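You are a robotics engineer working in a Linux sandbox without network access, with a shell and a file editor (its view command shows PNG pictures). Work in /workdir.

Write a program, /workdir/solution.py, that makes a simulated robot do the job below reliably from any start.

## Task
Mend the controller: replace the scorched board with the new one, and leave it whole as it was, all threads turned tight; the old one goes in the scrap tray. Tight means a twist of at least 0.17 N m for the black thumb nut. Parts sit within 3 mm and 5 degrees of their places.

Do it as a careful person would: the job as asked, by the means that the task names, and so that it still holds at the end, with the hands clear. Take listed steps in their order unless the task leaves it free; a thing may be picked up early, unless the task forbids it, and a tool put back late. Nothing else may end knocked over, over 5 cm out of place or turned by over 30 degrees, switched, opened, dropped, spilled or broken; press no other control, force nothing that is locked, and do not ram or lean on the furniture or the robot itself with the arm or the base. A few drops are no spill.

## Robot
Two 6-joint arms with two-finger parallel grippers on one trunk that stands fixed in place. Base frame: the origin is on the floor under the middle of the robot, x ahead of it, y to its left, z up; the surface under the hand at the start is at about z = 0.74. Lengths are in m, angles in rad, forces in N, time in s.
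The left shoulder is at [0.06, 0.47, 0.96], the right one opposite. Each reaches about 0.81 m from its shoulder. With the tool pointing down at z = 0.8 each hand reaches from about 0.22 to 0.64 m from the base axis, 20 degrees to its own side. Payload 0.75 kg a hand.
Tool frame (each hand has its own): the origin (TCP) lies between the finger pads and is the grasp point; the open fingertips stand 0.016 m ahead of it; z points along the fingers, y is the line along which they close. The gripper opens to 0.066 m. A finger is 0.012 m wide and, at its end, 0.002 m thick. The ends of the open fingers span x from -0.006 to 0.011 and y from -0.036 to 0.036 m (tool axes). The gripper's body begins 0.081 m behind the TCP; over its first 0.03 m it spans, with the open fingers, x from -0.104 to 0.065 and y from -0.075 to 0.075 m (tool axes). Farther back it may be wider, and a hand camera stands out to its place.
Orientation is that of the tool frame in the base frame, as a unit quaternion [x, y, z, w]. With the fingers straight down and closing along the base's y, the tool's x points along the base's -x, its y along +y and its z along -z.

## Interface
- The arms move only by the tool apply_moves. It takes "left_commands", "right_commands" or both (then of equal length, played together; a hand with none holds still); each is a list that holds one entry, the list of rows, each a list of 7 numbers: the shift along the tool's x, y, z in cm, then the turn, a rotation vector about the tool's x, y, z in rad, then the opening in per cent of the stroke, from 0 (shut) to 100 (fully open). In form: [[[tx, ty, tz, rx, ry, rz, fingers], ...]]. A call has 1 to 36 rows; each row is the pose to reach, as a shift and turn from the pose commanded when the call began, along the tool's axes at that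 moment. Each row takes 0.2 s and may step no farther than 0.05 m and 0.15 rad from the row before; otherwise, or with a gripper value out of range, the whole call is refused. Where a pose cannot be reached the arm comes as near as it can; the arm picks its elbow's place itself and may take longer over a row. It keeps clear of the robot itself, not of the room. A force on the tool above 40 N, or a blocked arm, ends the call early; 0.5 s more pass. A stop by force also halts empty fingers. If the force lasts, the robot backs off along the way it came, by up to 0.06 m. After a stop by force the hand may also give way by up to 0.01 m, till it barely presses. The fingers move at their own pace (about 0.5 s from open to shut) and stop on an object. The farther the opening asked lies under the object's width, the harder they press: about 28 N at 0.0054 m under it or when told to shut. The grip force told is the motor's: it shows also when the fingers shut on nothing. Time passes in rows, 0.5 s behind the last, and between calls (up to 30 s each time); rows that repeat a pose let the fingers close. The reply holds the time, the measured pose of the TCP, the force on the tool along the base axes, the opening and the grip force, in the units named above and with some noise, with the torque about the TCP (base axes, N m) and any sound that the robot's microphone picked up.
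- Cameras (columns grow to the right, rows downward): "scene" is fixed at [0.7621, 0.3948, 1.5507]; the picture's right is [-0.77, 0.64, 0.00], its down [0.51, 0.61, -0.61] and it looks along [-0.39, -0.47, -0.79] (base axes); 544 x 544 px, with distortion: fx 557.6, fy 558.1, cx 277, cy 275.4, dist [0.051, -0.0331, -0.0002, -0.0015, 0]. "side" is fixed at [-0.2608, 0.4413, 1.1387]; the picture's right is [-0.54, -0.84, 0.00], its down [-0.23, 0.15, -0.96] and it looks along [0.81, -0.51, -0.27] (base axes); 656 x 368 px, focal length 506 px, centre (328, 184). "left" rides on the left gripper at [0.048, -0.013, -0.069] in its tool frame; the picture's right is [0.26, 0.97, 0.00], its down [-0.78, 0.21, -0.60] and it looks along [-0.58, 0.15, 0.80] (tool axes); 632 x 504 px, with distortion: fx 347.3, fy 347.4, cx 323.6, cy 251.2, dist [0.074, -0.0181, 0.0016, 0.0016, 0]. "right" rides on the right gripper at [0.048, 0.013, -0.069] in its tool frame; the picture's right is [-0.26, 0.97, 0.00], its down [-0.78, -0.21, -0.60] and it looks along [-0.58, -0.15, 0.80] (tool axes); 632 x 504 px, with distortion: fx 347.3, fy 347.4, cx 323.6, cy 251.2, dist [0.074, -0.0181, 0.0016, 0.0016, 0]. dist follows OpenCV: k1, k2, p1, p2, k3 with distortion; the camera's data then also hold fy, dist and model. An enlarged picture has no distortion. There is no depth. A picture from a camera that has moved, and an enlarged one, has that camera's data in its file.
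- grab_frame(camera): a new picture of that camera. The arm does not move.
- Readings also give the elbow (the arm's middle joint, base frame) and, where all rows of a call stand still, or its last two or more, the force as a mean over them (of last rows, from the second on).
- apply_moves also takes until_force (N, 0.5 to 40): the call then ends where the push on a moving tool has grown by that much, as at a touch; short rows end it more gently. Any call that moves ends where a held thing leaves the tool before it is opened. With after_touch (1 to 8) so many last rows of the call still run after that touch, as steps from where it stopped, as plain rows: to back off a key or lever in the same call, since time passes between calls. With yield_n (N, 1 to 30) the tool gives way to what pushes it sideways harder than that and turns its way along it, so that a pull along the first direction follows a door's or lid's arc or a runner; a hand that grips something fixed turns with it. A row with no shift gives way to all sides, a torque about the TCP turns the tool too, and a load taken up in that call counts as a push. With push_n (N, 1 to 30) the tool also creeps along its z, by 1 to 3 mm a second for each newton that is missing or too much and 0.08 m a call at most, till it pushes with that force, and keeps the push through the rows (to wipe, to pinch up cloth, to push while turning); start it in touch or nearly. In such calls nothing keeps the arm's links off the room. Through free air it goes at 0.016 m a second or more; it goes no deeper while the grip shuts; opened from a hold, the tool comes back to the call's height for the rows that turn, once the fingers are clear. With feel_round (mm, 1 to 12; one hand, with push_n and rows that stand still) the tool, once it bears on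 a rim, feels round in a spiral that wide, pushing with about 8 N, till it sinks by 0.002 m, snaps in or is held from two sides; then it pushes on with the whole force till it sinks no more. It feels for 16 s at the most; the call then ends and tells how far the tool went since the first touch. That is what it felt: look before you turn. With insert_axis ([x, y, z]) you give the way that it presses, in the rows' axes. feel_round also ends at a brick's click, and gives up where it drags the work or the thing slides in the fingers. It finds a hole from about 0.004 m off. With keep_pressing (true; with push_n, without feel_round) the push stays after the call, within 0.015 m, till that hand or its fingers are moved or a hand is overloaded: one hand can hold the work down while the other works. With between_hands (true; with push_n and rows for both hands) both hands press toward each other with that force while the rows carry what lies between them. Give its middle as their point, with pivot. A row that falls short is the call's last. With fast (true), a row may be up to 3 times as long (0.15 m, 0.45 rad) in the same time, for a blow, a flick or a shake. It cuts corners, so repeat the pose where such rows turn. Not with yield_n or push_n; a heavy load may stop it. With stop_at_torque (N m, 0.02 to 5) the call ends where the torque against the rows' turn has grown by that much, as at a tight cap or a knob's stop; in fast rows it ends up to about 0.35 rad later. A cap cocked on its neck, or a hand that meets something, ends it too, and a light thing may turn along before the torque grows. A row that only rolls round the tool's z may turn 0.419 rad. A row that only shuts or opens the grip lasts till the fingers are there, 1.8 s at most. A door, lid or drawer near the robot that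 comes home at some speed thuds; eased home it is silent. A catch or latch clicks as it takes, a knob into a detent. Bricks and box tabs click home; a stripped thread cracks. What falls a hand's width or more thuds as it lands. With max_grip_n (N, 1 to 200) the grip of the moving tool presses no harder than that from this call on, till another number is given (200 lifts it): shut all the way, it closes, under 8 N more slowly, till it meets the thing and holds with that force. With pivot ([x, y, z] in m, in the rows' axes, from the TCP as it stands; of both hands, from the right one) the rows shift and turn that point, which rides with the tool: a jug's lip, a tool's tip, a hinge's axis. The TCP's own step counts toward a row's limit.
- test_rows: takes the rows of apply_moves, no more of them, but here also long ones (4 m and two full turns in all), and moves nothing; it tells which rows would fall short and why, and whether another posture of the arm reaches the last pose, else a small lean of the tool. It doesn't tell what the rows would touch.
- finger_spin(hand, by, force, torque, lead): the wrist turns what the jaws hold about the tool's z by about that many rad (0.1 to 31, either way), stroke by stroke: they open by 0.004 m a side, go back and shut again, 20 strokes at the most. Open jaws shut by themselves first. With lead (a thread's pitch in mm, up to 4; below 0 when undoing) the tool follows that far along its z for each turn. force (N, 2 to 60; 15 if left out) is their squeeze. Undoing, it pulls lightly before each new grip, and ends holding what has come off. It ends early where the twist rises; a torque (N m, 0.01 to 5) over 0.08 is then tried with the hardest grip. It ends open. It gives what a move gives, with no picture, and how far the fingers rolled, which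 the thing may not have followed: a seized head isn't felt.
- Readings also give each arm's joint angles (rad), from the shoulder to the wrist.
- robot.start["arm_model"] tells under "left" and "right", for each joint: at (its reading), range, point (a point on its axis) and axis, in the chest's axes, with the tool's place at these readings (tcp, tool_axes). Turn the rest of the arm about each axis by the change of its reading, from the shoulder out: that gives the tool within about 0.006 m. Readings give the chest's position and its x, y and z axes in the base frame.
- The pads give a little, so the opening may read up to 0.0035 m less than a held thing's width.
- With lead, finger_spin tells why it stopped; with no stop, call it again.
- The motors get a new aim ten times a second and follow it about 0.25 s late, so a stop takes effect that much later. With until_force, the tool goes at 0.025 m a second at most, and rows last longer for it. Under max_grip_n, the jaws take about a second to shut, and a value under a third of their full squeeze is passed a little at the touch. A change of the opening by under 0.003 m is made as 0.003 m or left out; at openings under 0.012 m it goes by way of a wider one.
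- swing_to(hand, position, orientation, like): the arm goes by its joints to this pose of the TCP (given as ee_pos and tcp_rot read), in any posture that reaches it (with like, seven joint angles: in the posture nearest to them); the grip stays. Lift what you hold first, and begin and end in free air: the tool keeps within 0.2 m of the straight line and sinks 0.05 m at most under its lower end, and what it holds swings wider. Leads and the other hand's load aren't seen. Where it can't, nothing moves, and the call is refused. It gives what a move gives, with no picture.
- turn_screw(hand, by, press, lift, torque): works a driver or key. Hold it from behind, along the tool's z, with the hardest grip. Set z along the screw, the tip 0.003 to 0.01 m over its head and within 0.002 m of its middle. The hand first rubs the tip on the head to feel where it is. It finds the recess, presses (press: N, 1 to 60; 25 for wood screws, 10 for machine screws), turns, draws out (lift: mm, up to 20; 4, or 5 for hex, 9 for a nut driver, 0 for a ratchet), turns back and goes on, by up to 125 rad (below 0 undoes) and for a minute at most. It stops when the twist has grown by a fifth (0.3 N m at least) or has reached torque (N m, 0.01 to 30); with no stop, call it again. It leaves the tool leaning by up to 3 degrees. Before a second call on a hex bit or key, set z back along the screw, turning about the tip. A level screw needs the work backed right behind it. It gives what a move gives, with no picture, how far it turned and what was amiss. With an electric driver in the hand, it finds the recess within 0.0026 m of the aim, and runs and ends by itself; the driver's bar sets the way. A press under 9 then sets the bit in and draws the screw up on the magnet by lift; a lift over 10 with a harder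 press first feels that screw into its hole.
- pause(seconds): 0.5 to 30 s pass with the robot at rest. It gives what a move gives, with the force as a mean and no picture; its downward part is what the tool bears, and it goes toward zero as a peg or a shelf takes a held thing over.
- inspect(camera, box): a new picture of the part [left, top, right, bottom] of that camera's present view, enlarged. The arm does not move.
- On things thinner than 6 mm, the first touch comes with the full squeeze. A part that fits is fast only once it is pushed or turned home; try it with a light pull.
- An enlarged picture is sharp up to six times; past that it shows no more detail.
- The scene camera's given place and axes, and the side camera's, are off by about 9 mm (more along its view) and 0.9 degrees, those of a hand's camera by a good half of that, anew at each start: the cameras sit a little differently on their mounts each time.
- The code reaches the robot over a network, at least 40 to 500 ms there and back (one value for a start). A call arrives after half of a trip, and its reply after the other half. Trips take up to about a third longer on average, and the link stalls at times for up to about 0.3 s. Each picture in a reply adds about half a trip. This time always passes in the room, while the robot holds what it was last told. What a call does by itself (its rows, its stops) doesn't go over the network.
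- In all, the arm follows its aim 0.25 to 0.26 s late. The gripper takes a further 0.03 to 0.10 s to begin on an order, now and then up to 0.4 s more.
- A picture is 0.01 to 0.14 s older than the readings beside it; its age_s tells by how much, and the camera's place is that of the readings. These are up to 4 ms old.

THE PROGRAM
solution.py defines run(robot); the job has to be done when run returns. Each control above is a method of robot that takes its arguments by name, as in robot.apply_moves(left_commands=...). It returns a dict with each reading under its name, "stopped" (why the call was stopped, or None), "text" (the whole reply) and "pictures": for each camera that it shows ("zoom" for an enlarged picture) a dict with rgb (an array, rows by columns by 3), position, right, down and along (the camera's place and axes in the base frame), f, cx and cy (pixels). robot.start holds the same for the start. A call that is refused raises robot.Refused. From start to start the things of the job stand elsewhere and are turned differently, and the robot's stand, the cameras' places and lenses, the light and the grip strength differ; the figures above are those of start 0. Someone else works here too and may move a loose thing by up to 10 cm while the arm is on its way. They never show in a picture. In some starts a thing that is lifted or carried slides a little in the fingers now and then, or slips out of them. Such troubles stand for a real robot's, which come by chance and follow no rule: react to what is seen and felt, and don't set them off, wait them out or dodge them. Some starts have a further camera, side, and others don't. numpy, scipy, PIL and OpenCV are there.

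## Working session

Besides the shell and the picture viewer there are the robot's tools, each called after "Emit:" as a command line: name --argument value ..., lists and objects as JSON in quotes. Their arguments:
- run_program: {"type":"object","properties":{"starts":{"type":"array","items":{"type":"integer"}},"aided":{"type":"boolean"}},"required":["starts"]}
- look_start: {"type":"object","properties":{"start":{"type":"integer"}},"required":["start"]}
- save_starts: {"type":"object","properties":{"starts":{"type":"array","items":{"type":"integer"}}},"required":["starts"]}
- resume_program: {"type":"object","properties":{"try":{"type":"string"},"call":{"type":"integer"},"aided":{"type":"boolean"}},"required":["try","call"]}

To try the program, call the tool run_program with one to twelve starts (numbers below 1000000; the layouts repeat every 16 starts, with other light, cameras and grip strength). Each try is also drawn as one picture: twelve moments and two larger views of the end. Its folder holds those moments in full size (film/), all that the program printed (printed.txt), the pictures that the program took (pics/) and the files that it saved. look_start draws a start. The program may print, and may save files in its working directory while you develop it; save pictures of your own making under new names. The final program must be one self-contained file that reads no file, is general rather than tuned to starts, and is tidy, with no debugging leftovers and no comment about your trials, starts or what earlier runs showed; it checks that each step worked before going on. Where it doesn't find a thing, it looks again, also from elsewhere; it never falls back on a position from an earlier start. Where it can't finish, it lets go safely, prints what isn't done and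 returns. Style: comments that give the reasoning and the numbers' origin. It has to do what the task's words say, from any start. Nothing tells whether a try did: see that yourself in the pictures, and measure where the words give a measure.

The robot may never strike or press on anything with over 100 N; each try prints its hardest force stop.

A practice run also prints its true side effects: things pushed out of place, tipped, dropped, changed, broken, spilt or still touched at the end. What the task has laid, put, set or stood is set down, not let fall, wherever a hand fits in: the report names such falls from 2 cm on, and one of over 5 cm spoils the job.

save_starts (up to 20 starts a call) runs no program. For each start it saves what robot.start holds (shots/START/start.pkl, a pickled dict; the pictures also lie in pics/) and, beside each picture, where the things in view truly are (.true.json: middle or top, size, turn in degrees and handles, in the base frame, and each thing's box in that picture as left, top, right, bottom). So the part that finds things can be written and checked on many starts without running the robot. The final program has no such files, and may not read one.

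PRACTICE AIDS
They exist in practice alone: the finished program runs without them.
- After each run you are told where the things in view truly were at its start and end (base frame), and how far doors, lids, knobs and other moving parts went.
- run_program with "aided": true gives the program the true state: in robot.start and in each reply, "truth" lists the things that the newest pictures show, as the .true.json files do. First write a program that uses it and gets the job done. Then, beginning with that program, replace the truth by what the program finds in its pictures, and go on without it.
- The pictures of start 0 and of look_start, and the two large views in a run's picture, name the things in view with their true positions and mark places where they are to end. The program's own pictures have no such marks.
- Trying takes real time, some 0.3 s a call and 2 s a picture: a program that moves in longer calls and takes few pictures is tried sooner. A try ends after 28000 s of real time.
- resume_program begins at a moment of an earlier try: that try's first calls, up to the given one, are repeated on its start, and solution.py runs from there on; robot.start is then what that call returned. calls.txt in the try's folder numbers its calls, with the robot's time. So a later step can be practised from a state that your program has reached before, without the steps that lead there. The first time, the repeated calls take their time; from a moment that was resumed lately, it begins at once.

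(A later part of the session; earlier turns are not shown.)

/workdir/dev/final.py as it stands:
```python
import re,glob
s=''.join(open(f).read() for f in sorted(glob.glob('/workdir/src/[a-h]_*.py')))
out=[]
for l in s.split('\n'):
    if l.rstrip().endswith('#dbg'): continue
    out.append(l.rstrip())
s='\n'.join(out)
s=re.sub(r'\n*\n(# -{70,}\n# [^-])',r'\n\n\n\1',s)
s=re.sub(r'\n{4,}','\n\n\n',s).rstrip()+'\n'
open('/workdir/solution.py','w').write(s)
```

Emit:
run_program --starts '[4,7,9,10]'

```text
start 4: the program ran to its end; ended at 586 s after 314 calls; force stops 0; side effects: none; picture: runs/052_start4/film.png
truly, at the start (base frame, m): controller base middle [0.444, 0.057, 0.78], turned -93.0 degrees; fan hood middle [0.444, 0.057, 0.791], turned -93.0 degrees; board middle [0.467, -0.112, 0.773], turned -110.0 degrees; black thumb nut middle [0.446, 0.12, 0.821], turned -93.0 degrees; black thumb nut middle [0.441, -0.006, 0.821], turned -93.0 degrees; scrap top [0.495, 0.28, 0.744], turned -90.0 degrees; scrap tray middle [0.495, 0.28, 0.754], turned -90.0 degrees; card rest middle [0.468, -0.109, 0.751], turned -110.0 degrees; controller leaflet middle [0.631, -0.095, 0.873], turned -88.0 degrees
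truly, at the end (base frame, m): controller base middle [0.3, -0.013, 0.78], turned -88.0 degrees; fan hood middle [0.386, -0.242, 0.777], turned -90.0 degrees; board middle [0.299, 0.018, 0.781], turned -88.0 degrees; board middle [0.3, -0.014, 0.781], turned -88.0 degrees; board middle [0.468, -0.113, 0.773], turned -110.0 degrees; black thumb nut middle [0.294, -0.185, 0.747], turned 106.0 degrees; black thumb nut middle [0.43, -0.018, 0.747], turned -150.0 degrees; scorched board middle [0.502, 0.274, 0.75], turned 88.0 degrees; scrap top [0.495, 0.28, 0.744], turned -90.0 degrees; scrap tray middle [0.495, 0.28, 0.754], turned -90.0 degrees; card rest middle [0.469, -0.109, 0.751], turned -110.0 degrees; label feeder middle [0.526, 0.65, 0.777], turned -90.0 degrees; controller leaflet middle [0.631, -0.095, 0.873], turned -88.0 degrees
CASE 0 holding ['new board', None]
Stopped, since this is a test. Not done: fit the new board; put the hood on; tighten the left nut; tighten the right nut; put the controller back in its place.

start 7: the program ran to its end; ended at 102 s after 52 calls; force stops 0; side effects: none; picture: runs/052_start7/film.png
truly, at the start (base frame, m): controller base middle [0.423, 0.056, 0.78], turned -95.0 degrees; fan hood middle [0.423, 0.056, 0.791], turned -95.0 degrees; board middle [0.554, -0.113, 0.773], turned -73.0 degrees; black thumb nut middle [0.428, 0.119, 0.821], turned -95.0 degrees; black thumb nut middle [0.417, -0.007, 0.821], turned -95.0 degrees; scrap top [0.545, 0.33, 0.744], turned -90.0 degrees; scrap tray middle [0.545, 0.33, 0.754], turned -90.0 degrees; card rest middle [0.553, -0.109, 0.751], turned -73.0 degrees
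truly, at the end (base frame, m): controller base middle [0.424, 0.057, 0.78], turned -95.0 degrees; fan hood middle [0.424, 0.057, 0.791], turned -95.0 degrees; board middle [0.554, -0.113, 0.773], turned -73.0 degrees; black thumb nut middle [0.43, 0.119, 0.821], turned -95.0 degrees; black thumb nut middle [0.419, -0.006, 0.821], turned -95.0 degrees; scrap top [0.545, 0.33, 0.744], turned -90.0 degrees; scrap tray middle [0.545, 0.33, 0.754], turned -90.0 degrees; card rest middle [0.553, -0.109, 0.751], turned -73.0 degrees
CASE 3 holding [None, 'controller']
Stopped, since this is a test. Not done: bring the controller within reach; undo the left nut; undo the right nut; lift off the hood; tell which board is scorched; pull the scorched board; lay it in the scrap tray; fit the new board; put the hood on; tighten the left nut; tighten the right nut; put the controller back in its place.

start 9: the program ran to its end; ended at 390 s after 195 calls; force stops 0; side effects: none; picture: runs/052_start9/film.png
truly, at the start (base frame, m): controller base middle [0.476, -0.145, 0.78], turned -61.0 degrees; fan hood middle [0.476, -0.145, 0.791], turned -61.0 degrees; board middle [0.347, -0.276, 0.773], turned -65.0 degrees; black thumb nut middle [0.446, -0.09, 0.821], turned -61.0 degrees; black thumb nut middle [0.507, -0.201, 0.821], turned -61.0 degrees; scrap top [0.445, 0.13, 0.744], turned -90.0 degrees; card rest middle [0.345, -0.273, 0.751], turned -65.0 degrees; scrap tray middle [0.445, 0.13, 0.754], turned -90.0 degrees; controller leaflet middle [0.71, -0.12, 0.873], turned -97.0 degrees
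truly, at the end (base frame, m): controller base middle [0.361, -0.064, 0.78], turned -58.0 degrees; fan hood middle [0.478, -0.321, 0.777], turned -90.0 degrees; board middle [0.347, -0.276, 0.773], turned -65.0 degrees; black thumb nut middle [0.295, -0.159, 0.747], turned 166.0 degrees; black thumb nut middle [0.491, -0.171, 0.747], turned 163.0 degrees; scrap top [0.445, 0.13, 0.744], turned -90.0 degrees; card rest middle [0.345, -0.273, 0.751], turned -65.0 degrees; label middle [0.443, 0.5, 0.815], turned -90.0 degrees; label feeder middle [0.476, 0.5, 0.777], turned -90.0 degrees; scrap tray middle [0.445, 0.13, 0.754], turned -90.0 degrees; mailer right inner wall middle [0.357, 0.653, 0.741], turned to 0.0 degrees (shut 90.0, open 0.0)
truly, parts that move: mailer right inner wall turns from 90 (shut) to 0 (open) degrees: 0 at the start, 0 to 0 on the way, 0 at the end
CASE 2 holding ['hood', None]
Stopped, since this is a test. Not done: lift off the hood; tell which board is scorched; pull the scorched board; lay it in the scrap tray; fit the new board; put the hood on; tighten the left nut; tighten the right nut; put the controller back in its place.

start 10: the program ran to its end; ended at 497 s after 238 calls; force stops 0; side effects: none; picture: runs/052_start10/film.png
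truly, at the start (base frame, m): controller base middle [0.476, 0.092, 0.78], turned -54.0 degrees; fan hood middle [0.476, 0.092, 0.791], turned -54.0 degrees; board middle [0.406, -0.124, 0.773], turned -52.0 degrees; black thumb nut middle [0.439, 0.143, 0.821], turned -54.0 degrees; black thumb nut middle [0.513, 0.041, 0.821], turned -54.0 degrees; scrap top [0.495, 0.28, 0.744], turned -90.0 degrees; scrap tray middle [0.495, 0.28, 0.754], turned -90.0 degrees; card rest middle [0.403, -0.121, 0.751], turned -52.0 degrees
truly, at the end (base frame, m): controller base middle [0.299, 0.007, 0.78], turned -88.0 degrees; fan hood middle [0.448, -0.24, 0.777], turned -150.0 degrees; board middle [0.298, 0.038, 0.781], turned -88.0 degrees; board middle [0.299, 0.006, 0.781], turned -88.0 degrees; board middle [0.406, -0.124, 0.773], turned -52.0 degrees; black thumb nut middle [0.295, -0.17, 0.747], turned 93.0 degrees; black thumb nut middle [0.298, -0.316, 0.747], turned 112.0 degrees; scorched board middle [0.506, 0.279, 0.75], turned 85.0 degrees; scrap top [0.495, 0.28, 0.744], turned -90.0 degrees; scrap tray middle [0.495, 0.28, 0.754], turned -90.0 degrees; card rest middle [0.403, -0.121, 0.751], turned -52.0 degrees
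CASE 1 holding [None, 'scorched board']
Stopped, since this is a test. Not done: pull the scorched board; lay it in the scrap tray; fit the new board; put the hood on; tighten the left nut; tighten the right nut; put the controller back in its place.
```

```bash
cd /workdir && python3 dev/final.py && python3 -m py_compile solution.py && grep -c "dbg" solution.py; grep -n "print(\|open(" solution.py; cp solution.py old/final1.py
```

```text
0
1169:    def footprint(self, thing, margin, at=None):
1179:            near = self.footprint(thing, 0.01)
1217:        feet = np.any([self.footprint(thing, 0.012) for thing in things], axis=0)
1218:        near = np.any([self.footprint(thing, 0.025) for thing in things], axis=0)
1238:            area = self.footprint(thing, 0.008 - slack)
1331:        return chart.bench() & ~np.any([chart.footprint(other, 0.004) for other in others], axis=0)
1760:            if cost and heights[self.chart.footprint(self.controller, 0.02, place)].any():
1771:                over = max(heights[self.chart.footprint(self.controller, 0.005, at)].max() for at in way)
1825:                        or heights[self.chart.footprint(part, margin, spot)].any()):
1863:            heights[self.chart.footprint(part, slack)] = 0
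2363:                print(f"Trying again, since {upset}.")
2400:            print(f"Stopped, since {trouble}. Not done: {'; '.join(name for name, _ in steps[number:])}.")
2402:    print("The new board is in, both nuts are tight, and the scorched board lies in the scrap tray.")
```

Emit:
run_program --starts '[128,129,130,131,132,133,134,135,136,137,138,139]'

```text
start 128: the program ran to its end; ended at 1029 s after 567 calls; force stops 0; side effects: none; picture: runs/053_start128/film.png
truly, at the start (base frame, m): controller base middle [0.443, -0.081, 0.78], turned -23.0 degrees; fan hood middle [0.443, -0.081, 0.791], turned -23.0 degrees; board middle [0.493, -0.226, 0.773], turned -54.0 degrees; black thumb nut middle [0.385, -0.056, 0.821], turned -23.0 degrees; black thumb nut middle [0.501, -0.106, 0.821], turned -23.0 degrees; scrap top [0.445, 0.23, 0.744], turned -90.0 degrees; scrap tray middle [0.445, 0.23, 0.754], turned -90.0 degrees; card rest middle [0.49, -0.223, 0.751], turned -54.0 degrees; controller leaflet middle [0.716, -0.065, 0.873], turned -78.0 degrees
truly, at the end (base frame, m): controller base middle [0.447, -0.057, 0.78], turned -22.0 degrees; fan hood middle [0.446, -0.057, 0.791], turned -22.0 degrees; board middle [0.478, -0.069, 0.781], turned -22.0 degrees; black thumb nut middle [0.389, -0.034, 0.821], turned 61.0 degrees; black thumb nut middle [0.506, -0.08, 0.821], turned -40.0 degrees; scorched board middle [0.449, 0.234, 0.75], turned -99.0 degrees; scrap top [0.445, 0.23, 0.744], turned -90.0 degrees; scrap tray middle [0.445, 0.23, 0.754], turned -90.0 degrees; card rest middle [0.491, -0.223, 0.751], turned -54.0 degrees; label middle [0.443, 0.6, 0.815], turned -90.0 degrees; label feeder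 middle [0.476, 0.6, 0.777], turned -90.0 degrees
Trying again, since the left nut has moved.
The new board is in, both nuts are tight, and the scorched board lies in the scrap tray.

start 129: the program ran to its end; ended at 1049 s after 490 calls; force stops 0; side effects: none; picture: runs/053_start129/film.png
truly, at the start (base frame, m): controller base middle [0.309, -0.042, 0.78], turned -54.0 degrees; fan hood middle [0.309, -0.042, 0.791], turned -54.0 degrees; board middle [0.463, -0.153, 0.773], turned -77.0 degrees; black thumb nut middle [0.272, 0.01, 0.821], turned -54.0 degrees; black thumb nut middle [0.345, -0.093, 0.821], turned -54.0 degrees; scrap top [0.445, 0.23, 0.744], turned -90.0 degrees; scrap tray middle [0.445, 0.23, 0.754], turned -90.0 degrees; card rest middle [0.462, -0.149, 0.751], turned -77.0 degrees
truly, at the end (base frame, m): controller base middle [0.307, -0.043, 0.78], turned -54.0 degrees; fan hood middle [0.307, -0.043, 0.791], turned -54.0 degrees; board middle [0.326, -0.069, 0.781], turned -54.0 degrees; black thumb nut middle [0.27, 0.009, 0.821], turned -60.0 degrees; black thumb nut middle [0.343, -0.094, 0.821], turned -61.0 degrees; scorched board middle [0.448, 0.236, 0.75], turned -91.0 degrees; scrap top [0.445, 0.23, 0.744], turned -90.0 degrees; scrap tray middle [0.445, 0.23, 0.754], turned -90.0 degrees; label middle [0.443, 0.6, 0.815], turned -90.0 degrees; card rest middle [0.462, -0.149, 0.751], turned -77.0 degrees; label feeder middle [0.476, 0.6, 0.777], turned -90.0 degrees
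The new board is in, both nuts are tight, and the scorched board lies in the scrap tray.

start 130: the program ran to its end; ended at 1278 s after 618 calls; force stops 0; side effects: none; picture: runs/053_start130/film.png
truly, at the start (base frame, m): controller base middle [0.412, -0.073, 0.78], turned -60.0 degrees; fan hood middle [0.412, -0.073, 0.791], turned -60.0 degrees; board middle [0.254, -0.2, 0.773], turned -95.0 degrees; black thumb nut middle [0.381, -0.019, 0.821], turned -60.0 degrees; black thumb nut middle [0.444, -0.128, 0.821], turned -60.0 degrees; scrap top [0.395, 0.23, 0.744], turned -90.0 degrees; card rest middle [0.254, -0.197, 0.751], turned -95.0 degrees; scrap tray middle [0.395, 0.23, 0.754], turned -90.0 degrees; controller leaflet middle [0.653, -0.087, 0.873], turned -88.0 degrees
truly, at the end (base frame, m): controller base middle [0.414, -0.064, 0.78], turned -59.0 degrees; fan hood middle [0.414, -0.064, 0.791], turned -59.0 degrees; board middle [0.431, -0.092, 0.781], turned -59.0 degrees; black thumb nut middle [0.381, -0.01, 0.821], turned -43.0 degrees; black thumb nut middle [0.446, -0.118, 0.821], turned 104.0 degrees; scorched board middle [0.397, 0.227, 0.75], turned 91.0 degrees; scrap top [0.395, 0.23, 0.744], turned -90.0 degrees; scrap tray middle [0.395, 0.23, 0.754], turned -90.0 degrees; card rest middle [0.254, -0.195, 0.751], turned -95.0 degrees; label middle [0.393, 0.6, 0.815], turned -90.0 degrees; label feeder middle [0.426, 0.6, 0.777], turned -90.0 degrees
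Trying again, since the right nut has moved.
The new board is in, both nuts are tight, and the scorched board lies in the scrap tray.

start 131: the program ran to its end; ended at 1089 s after 592 calls; force stops 0; side effects: none; picture: runs/053_start131/film.png
truly, at the start (base frame, m): controller base middle [0.405, -0.108, 0.78], turned -152.0 degrees; fan hood middle [0.405, -0.108, 0.791], turned -152.0 degrees; board middle [0.393, -0.283, 0.773], turned -110.0 degrees; black thumb nut middle [0.46, -0.078, 0.821], turned -152.0 degrees; black thumb nut middle [0.349, -0.137, 0.821], turned -152.0 degrees; scrap top [0.445, 0.18, 0.744], turned -90.0 degrees; card rest middle [0.394, -0.28, 0.751], turned -110.0 degrees; scrap tray middle [0.445, 0.18, 0.754], turned -90.0 degrees; controller leaflet middle [0.67, -0.116, 0.873], turned -74.0 degrees
truly, at the end (base frame, m): controller base middle [0.412, -0.094, 0.78], turned -152.0 degrees; fan hood middle [0.413, -0.094, 0.791], turned -152.0 degrees; board middle [0.383, -0.109, 0.781], turned -152.0 degrees; black thumb nut middle [0.468, -0.064, 0.821], turned -146.0 degrees; black thumb nut middle [0.357, -0.123, 0.821], turned -120.0 degrees; scorched board middle [0.449, 0.176, 0.75], turned 85.0 degrees; scrap top [0.445, 0.18, 0.744], turned -90.0 degrees; card rest middle [0.395, -0.28, 0.751], turned -110.0 degrees; label middle [0.443, 0.55, 0.815], turned -90.0 degrees; scrap tray middle [0.445, 0.18, 0.754], turned -90.0 degrees; label feeder middle [0.476, 0.55, 0.777], turned -90.0 degrees; mailer right inner wall middle [0.357, 0.703, 0.741], turned to 0.0 degrees (shut 90.0, open 0.0)
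truly, parts that move: mailer right inner wall turns from 90 (shut) to 0 (open) degrees: 0 at the start, 0 to 0 on the way, 0 at the end
The new board is in, both nuts are tight, and the scorched board lies in the scrap tray.

start 132: the program ran to its end; ended at 964 s after 486 calls; force stops 0; side effects: none; picture: runs/053_start132/film.png
truly, at the start (base frame, m): controller base middle [0.443, 0.057, 0.78], turned -93.0 degrees; fan hood middle [0.443, 0.057, 0.791], turned -93.0 degrees; board middle [0.467, -0.112, 0.773], turned -110.0 degrees; black thumb nut middle [0.446, 0.12, 0.821], turned -93.0 degrees; black thumb nut middle [0.441, -0.006, 0.821], turned -93.0 degrees; scrap top [0.495, 0.28, 0.744], turned -90.0 degrees; card rest middle [0.468, -0.109, 0.751], turned -110.0 degrees; controller leaflet middle [0.631, -0.095, 0.873], turned -88.0 degrees; scrap tray middle [0.495, 0.28, 0.754], turned -90.0 degrees
truly, at the end (base frame, m): controller base middle [0.443, 0.053, 0.78], turned -93.0 degrees; fan hood middle [0.444, 0.052, 0.791], turned -93.0 degrees; board middle [0.442, 0.02, 0.781], turned -93.0 degrees; black thumb nut middle [0.446, 0.116, 0.821], turned -99.0 degrees; black thumb nut middle [0.441, -0.01, 0.821], turned -7.0 degrees; scorched board middle [0.502, 0.273, 0.75], turned 85.0 degrees; scrap top [0.495, 0.28, 0.744], turned -90.0 degrees; scrap tray middle [0.495, 0.28, 0.754], turned -90.0 degrees; card rest middle [0.468, -0.109, 0.751], turned -110.0 degrees; label middle [0.493, 0.65, 0.815], turned -90.0 degrees; controller leaflet middle [0.631, -0.095, 0.873], turned -88.0 degrees; label feeder middle [0.526, 0.65, 0.777], turned -90.0 degrees
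The new board is in, both nuts are tight, and the scorched board lies in the scrap tray.

start 133: the program ran to its end; ended at 902 s after 497 calls; force stops 0; side effects: none; picture: runs/053_start133/film.png
truly, at the start (base frame, m): controller base middle [0.311, -0.047, 0.78], turned -66.0 degrees; fan hood middle [0.311, -0.047, 0.791], turned -66.0 degrees; board middle [0.425, -0.197, 0.773], turned -97.0 degrees; black thumb nut middle [0.285, 0.011, 0.821], turned -66.0 degrees; black thumb nut middle [0.336, -0.105, 0.821], turned -66.0 degrees; scrap top [0.395, 0.23, 0.744], turned -90.0 degrees; scrap tray middle [0.395, 0.23, 0.754], turned -90.0 degrees; controller leaflet middle [0.635, 0.075, 0.873], turned -105.0 degrees; card rest middle [0.425, -0.194, 0.751], turned -97.0 degrees
truly, at the end (base frame, m): controller base middle [0.307, -0.043, 0.78], turned -66.0 degrees; fan hood middle [0.308, -0.044, 0.791], turned -66.0 degrees; board middle [0.321, -0.073, 0.781], turned -66.0 degrees; black thumb nut middle [0.281, 0.014, 0.821], turned -39.0 degrees; black thumb nut middle [0.333, -0.101, 0.821], turned -135.0 degrees; scorched board middle [0.399, 0.237, 0.75], turned -91.0 degrees; scrap top [0.395, 0.23, 0.744], turned -90.0 degrees; scrap tray middle [0.395, 0.23, 0.754], turned -90.0 degrees; card rest middle [0.425, -0.195, 0.751], turned -97.0 degrees; label middle [0.393, 0.6, 0.815], turned -90.0 degrees; label feeder middle [0.426, 0.6, 0.777], turned -90.0 degrees
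Trying again, since the right nut isn't where it was.
The new board is in, both nuts are tight, and the scorched board lies in the scrap tray.

start 134: the program ran to its end; ended at 832 s after 424 calls; force stops 0; side effects: none; picture: runs/053_start134/film.png
truly, at the start (base frame, m): controller base middle [0.316, -0.054, 0.78], turned -70.0 degrees; fan hood middle [0.316, -0.054, 0.791], turned -70.0 degrees; board middle [0.504, -0.277, 0.773], turned -94.0 degrees; black thumb nut middle [0.295, 0.005, 0.821], turned -70.0 degrees; black thumb nut middle [0.337, -0.114, 0.821], turned -70.0 degrees; scrap top [0.472, 0.049, 0.744], turned 87.0 degrees; scrap tray middle [0.472, 0.049, 0.754], turned 87.0 degrees; card rest middle [0.504, -0.273, 0.751], turned -94.0 degrees
truly, at the end (base frame, m): controller base middle [0.315, -0.062, 0.78], turned -68.0 degrees; fan hood middle [0.314, -0.062, 0.791], turned -68.0 degrees; board middle [0.327, -0.092, 0.781], turned -68.0 degrees; black thumb nut middle [0.291, -0.003, 0.821], turned -46.0 degrees; black thumb nut middle [0.338, -0.12, 0.821], turned -16.0 degrees; scorched board middle [0.472, 0.046, 0.75], turned 91.0 degrees; scrap top [0.472, 0.049, 0.744], turned 87.0 degrees; label middle [0.443, 0.55, 0.815], turned -90.0 degrees; card rest middle [0.506, -0.273, 0.751], turned -94.0 degrees; label feeder middle [0.476, 0.55, 0.777], turned -90.0 degrees; scrap tray middle [0.472, 0.049, 0.754], turned 87.0 degrees; mailer right inner wall middle [0.357, 0.703, 0.741], turned to 0.0 degrees (shut 90.0, open 0.0)
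truly, parts that move: mailer right inner wall turns from 90 (shut) to 0 (open) degrees: 0 at the start, 0 to 0 on the way, 0 at the end
The new board is in, both nuts are tight, and the scorched board lies in the scrap tray.

start 135: the program ran to its end; ended at 1173 s after 538 calls; force stops 0; side effects: none; picture: runs/053_start135/film.png
truly, at the start (base frame, m): controller base middle [0.422, 0.056, 0.78], turned -95.0 degrees; fan hood middle [0.422, 0.056, 0.791], turned -95.0 degrees; board middle [0.555, -0.112, 0.773], turned -73.0 degrees; black thumb nut middle [0.428, 0.119, 0.821], turned -95.0 degrees; black thumb nut middle [0.417, -0.006, 0.821], turned -95.0 degrees; scrap top [0.545, 0.33, 0.744], turned -90.0 degrees; card rest middle [0.553, -0.109, 0.751], turned -73.0 degrees; scrap tray middle [0.545, 0.33, 0.754], turned -90.0 degrees
truly, at the end (base frame, m): controller base middle [0.426, 0.056, 0.78], turned -95.0 degrees; fan hood middle [0.426, 0.055, 0.791], turned -95.0 degrees; board middle [0.423, 0.023, 0.781], turned -95.0 degrees; black thumb nut middle [0.431, 0.118, 0.821], turned -127.0 degrees; black thumb nut middle [0.42, -0.007, 0.821], turned -160.0 degrees; scorched board middle [0.546, 0.328, 0.75], turned 95.0 degrees; scrap top [0.545, 0.33, 0.744], turned -90.0 degrees; scrap tray middle [0.545, 0.33, 0.754], turned -90.0 degrees; card rest middle [0.553, -0.109, 0.751], turned -73.0 degrees
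The new board is in, both nuts are tight, and the scorched board lies in the scrap tray.

start 136: the program ran to its end; ended at 1026 s after 509 calls; force stops 0; side effects: none; picture: runs/053_start136/film.png
truly, at the start (base frame, m): controller base middle [0.304, -0.069, 0.78], turned -102.0 degrees; fan hood middle [0.304, -0.069, 0.791], turned -102.0 degrees; board middle [0.427, -0.151, 0.773], turned -113.0 degrees; black thumb nut middle [0.317, -0.008, 0.821], turned -102.0 degrees; black thumb nut middle [0.29, -0.131, 0.821], turned -102.0 degrees; scrap top [0.492, 0.115, 0.744], turned 155.0 degrees; scrap tray middle [0.492, 0.115, 0.754], turned 155.0 degrees; card rest middle [0.429, -0.148, 0.751], turned -113.0 degrees; controller leaflet middle [0.743, -0.027, 0.873], turned -85.0 degrees
truly, at the end (base frame, m): controller base middle [0.301, -0.066, 0.78], turned -102.0 degrees; fan hood middle [0.301, -0.066, 0.791], turned -102.0 degrees; board middle [0.294, -0.098, 0.781], turned -102.0 degrees; black thumb nut middle [0.314, -0.004, 0.821], turned -75.0 degrees; black thumb nut middle [0.287, -0.127, 0.821], turned -80.0 degrees; scorched board middle [0.496, 0.112, 0.75], turned -177.0 degrees; scrap top [0.492, 0.115, 0.744], turned 155.0 degrees; card rest middle [0.43, -0.146, 0.751], turned -113.0 degrees; label middle [0.443, 0.6, 0.815], turned -90.0 degrees; label feeder middle [0.476, 0.6, 0.777], turned -90.0 degrees; scrap tray middle [0.492, 0.115, 0.754], turned 155.0 degrees
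The new board is in, both nuts are tight, and the scorched board lies in the scrap tray.

start 137: the program ran to its end; ended at 975 s after 524 calls; force stops 0; side effects: none; picture: runs/053_start137/film.png
truly, at the start (base frame, m): controller base middle [0.476, -0.145, 0.78], turned -61.0 degrees; fan hood middle [0.476, -0.145, 0.791], turned -61.0 degrees; board middle [0.347, -0.276, 0.773], turned -65.0 degrees; black thumb nut middle [0.446, -0.09, 0.821], turned -61.0 degrees; black thumb nut middle [0.507, -0.201, 0.821], turned -61.0 degrees; scrap top [0.445, 0.13, 0.744], turned -90.0 degrees; scrap tray middle [0.445, 0.13, 0.754], turned -90.0 degrees; card rest middle [0.345, -0.273, 0.751], turned -65.0 degrees; controller leaflet middle [0.71, -0.12, 0.873], turned -97.0 degrees
truly, at the end (base frame, m): controller base middle [0.482, -0.133, 0.78], turned -61.0 degrees; fan hood middle [0.482, -0.133, 0.791], turned -61.0 degrees; board middle [0.498, -0.162, 0.781], turned -61.0 degrees; black thumb nut middle [0.451, -0.078, 0.821], turned -36.0 degrees; black thumb nut middle [0.512, -0.188, 0.821], turned -27.0 degrees; scorched board middle [0.449, 0.128, 0.75], turned 85.0 degrees; scrap top [0.445, 0.13, 0.744], turned -90.0 degrees; card rest middle [0.345, -0.274, 0.751], turned -65.0 degrees; label middle [0.443, 0.5, 0.815], turned -90.0 degrees; label feeder middle [0.476, 0.5, 0.777], turned -90.0 degrees; scrap tray middle [0.445, 0.13, 0.754], turned -90.0 degrees; mailer right inner wall middle [0.357, 0.653, 0.741], turned to 0.0 degrees (shut 90.0, open 0.0); mailer right wall top middle [0.357, 0.693, 0.741], turned to 0.0 degrees (shut 90.0, open 0.0)
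truly, parts that move: mailer right inner wall turns from 90 (shut) to 0 (open) degrees: 0 at the start, 0 to 0 on the way, 0 at the end; mailer right wall top turns from 90 (shut) to 0 (open) degrees: 0 at the start, 0 to 0 on the way, 0 at the end
The new board is in, both nuts are tight, and the scorched board lies in the scrap tray.

start 138: the program ran to its end; ended at 1063 s after 528 calls; force stops 0; side effects: none; picture: runs/053_start138/film.png
truly, at the start (base frame, m): controller base middle [0.476, 0.092, 0.78], turned -54.0 degrees; fan hood middle [0.476, 0.092, 0.791], turned -54.0 degrees; board middle [0.406, -0.124, 0.773], turned -52.0 degrees; black thumb nut middle [0.439, 0.143, 0.821], turned -54.0 degrees; black thumb nut middle [0.513, 0.041, 0.821], turned -54.0 degrees; scrap top [0.495, 0.28, 0.744], turned -90.0 degrees; scrap tray middle [0.495, 0.28, 0.754], turned -90.0 degrees; card rest middle [0.403, -0.121, 0.751], turned -52.0 degrees; controller leaflet middle [0.683, 0.0, 0.873], turned -92.0 degrees
truly, at the end (base frame, m): controller base middle [0.476, 0.093, 0.78], turned -54.0 degrees; fan hood middle [0.476, 0.092, 0.791], turned -54.0 degrees; board middle [0.495, 0.066, 0.781], turned -54.0 degrees; black thumb nut middle [0.438, 0.144, 0.821], turned -57.0 degrees; black thumb nut middle [0.513, 0.042, 0.821], turned -24.0 degrees; scorched board middle [0.498, 0.28, 0.75], turned 90.0 degrees; scrap top [0.495, 0.28, 0.744], turned -90.0 degrees; scrap tray middle [0.495, 0.28, 0.754], turned -90.0 degrees; card rest middle [0.403, -0.122, 0.751], turned -52.0 degrees; label middle [0.493, 0.65, 0.815], turned -90.0 degrees; label feeder middle [0.526, 0.65, 0.777], turned -90.0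 degrees
The new board is in, both nuts are tight, and the scorched board lies in the scrap tray.

start 139: the program ran to its end; ended at 938 s after 455 calls; force stops 0; side effects: none; picture: runs/053_start139/film.png
truly, at the start (base frame, m): controller base middle [0.46, -0.128, 0.78], turned -104.0 degrees; fan hood middle [0.46, -0.128, 0.791], turned -104.0 degrees; board middle [0.555, -0.301, 0.773], turned -78.0 degrees; black thumb nut middle [0.476, -0.067, 0.821], turned -104.0 degrees; black thumb nut middle [0.445, -0.189, 0.821], turned -104.0 degrees; scrap top [0.495, 0.13, 0.744], turned -90.0 degrees; scrap tray middle [0.495, 0.13, 0.754], turned -90.0 degrees; controller leaflet middle [0.715, -0.034, 0.873], turned -89.0 degrees; card rest middle [0.554, -0.298, 0.751], turned -78.0 degrees
truly, at the end (base frame, m): controller base middle [0.466, -0.122, 0.78], turned -105.0 degrees; fan hood middle [0.466, -0.122, 0.791], turned -105.0 degrees; board middle [0.458, -0.153, 0.781], turned -105.0 degrees; black thumb nut middle [0.482, -0.061, 0.821], turned -91.0 degrees; black thumb nut middle [0.451, -0.183, 0.821], turned -87.0 degrees; scorched board middle [0.498, 0.124, 0.75], turned 91.0 degrees; scrap top [0.495, 0.13, 0.744], turned -90.0 degrees; label middle [0.493, 0.5, 0.815], turned -90.0 degrees; label feeder middle [0.526, 0.5, 0.777], turned -90.0 degrees; card rest middle [0.554, -0.298, 0.751], turned -78.0 degrees; scrap tray middle [0.495, 0.13, 0.754], turned -90.0 degrees; mailer right inner wall middle [0.407, 0.653, 0.741], turned to 0.0 degrees (shut 90.0, open 0.0); mailer right wall top middle [0.407, 0.693, 0.741], turned to 0.0 degrees (shut 90.0, open 0.0)
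truly, parts that move: mailer right inner wall turns from 90 (shut) to 0 (open) degrees: 0 at the start, 0 to 0 on the way, 0 at the end; mailer right wall top turns from 90 (shut) to 0 (open) degrees: 0 at the start, 0 to 0 on the way, 0 at the end
The new board is in, both nuts are tight, and the scorched board lies in the scrap tray.
```

```bash
cd /workdir/runs && ls 053_start128 && grep -n -i "torque" 053_start128/calls.txt | tail -4 | cut -c1-330; grep -c "" 053_start128/calls.txt; grep -il "thud\|crack" 053_*/calls.txt
```

```text
calls.txt
film
film.png
pics
printed.txt
solution.py
567
```

View /workdir/runs/053_start128/film.png

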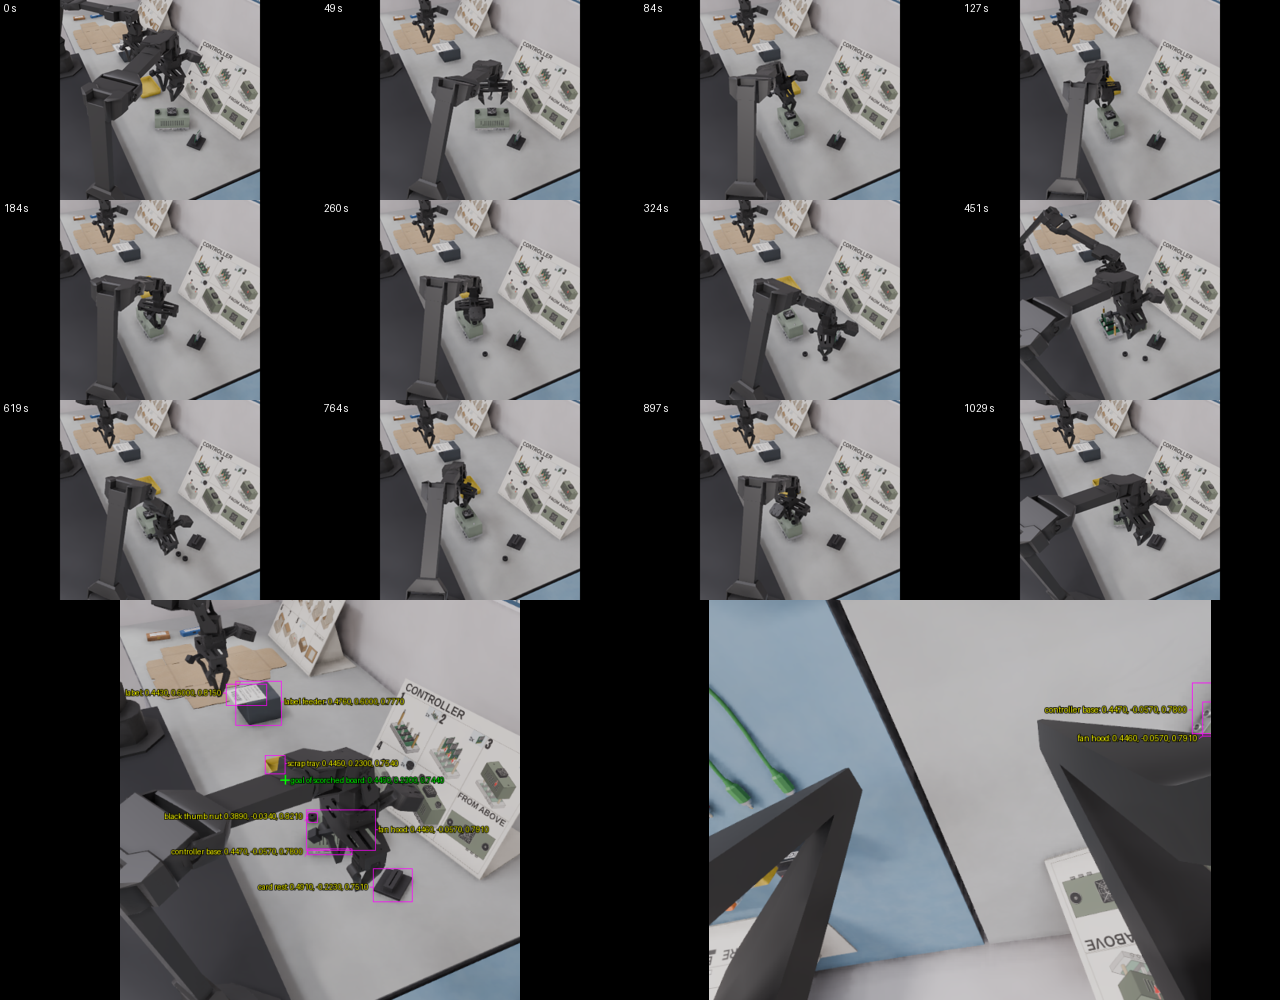

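```bash
cd /workdir && cmp solution.py old/final1.py && echo same && python3 -m py_compile solution.py && echo compiles && wc -l solution.py && grep -nE "#dbg|open\(|imread|imwrite|pickle|truth|np\.save|np\.load" solution.py | head; ls -d runs/* | tail -14; for d in runs/053_*; do echo "== $d"; tail -n 4 $d/printed.txt; done
```

```text
same
compiles
2402 solution.py
runs/052_start7
runs/052_start9
runs/053_start128
runs/053_start129
runs/053_start130
runs/053_start131
runs/053_start132
runs/053_start133
runs/053_start134
runs/053_start135
runs/053_start136
runs/053_start137
runs/053_start138
runs/053_start139
== runs/053_start128
Trying again, since the left nut has moved.
The new board is in, both nuts are tight, and the scorched board lies in the scrap tray.
== runs/053_start129
The new board is in, both nuts are tight, and the scorched board lies in the scrap tray.
== runs/053_start130
Trying again, since the right nut has moved.
The new board is in, both nuts are tight, and the scorched board lies in the scrap tray.
== runs/053_start131
The new board is in, both nuts are tight, and the scorched board lies in the scrap tray.
== runs/053_start132
The new board is in, both nuts are tight, and the scorched board lies in the scrap tray.
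== runs/053_start133
Trying again, since the right nut isn't where it was.
The new board is in, both nuts are tight, and the scorched board lies in the scrap tray.
== runs/053_start134
The new board is in, both nuts are tight, and the scorched board lies in the scrap tray.
== runs/053_start135
The new board is in, both nuts are tight, and the scorched board lies in the scrap tray.
== runs/053_start136
The new board is in, both nuts are tight, and the scorched board lies in the scrap tray.
== runs/053_start137
The new board is in, both nuts are tight, and the scorched board lies in the scrap tray.
== runs/053_start138
The new board is in, both nuts are tight, and the scorched board lies in the scrap tray.
== runs/053_start139
The new board is in, both nuts are tight, and the scorched board lies in the scrap tray.
```

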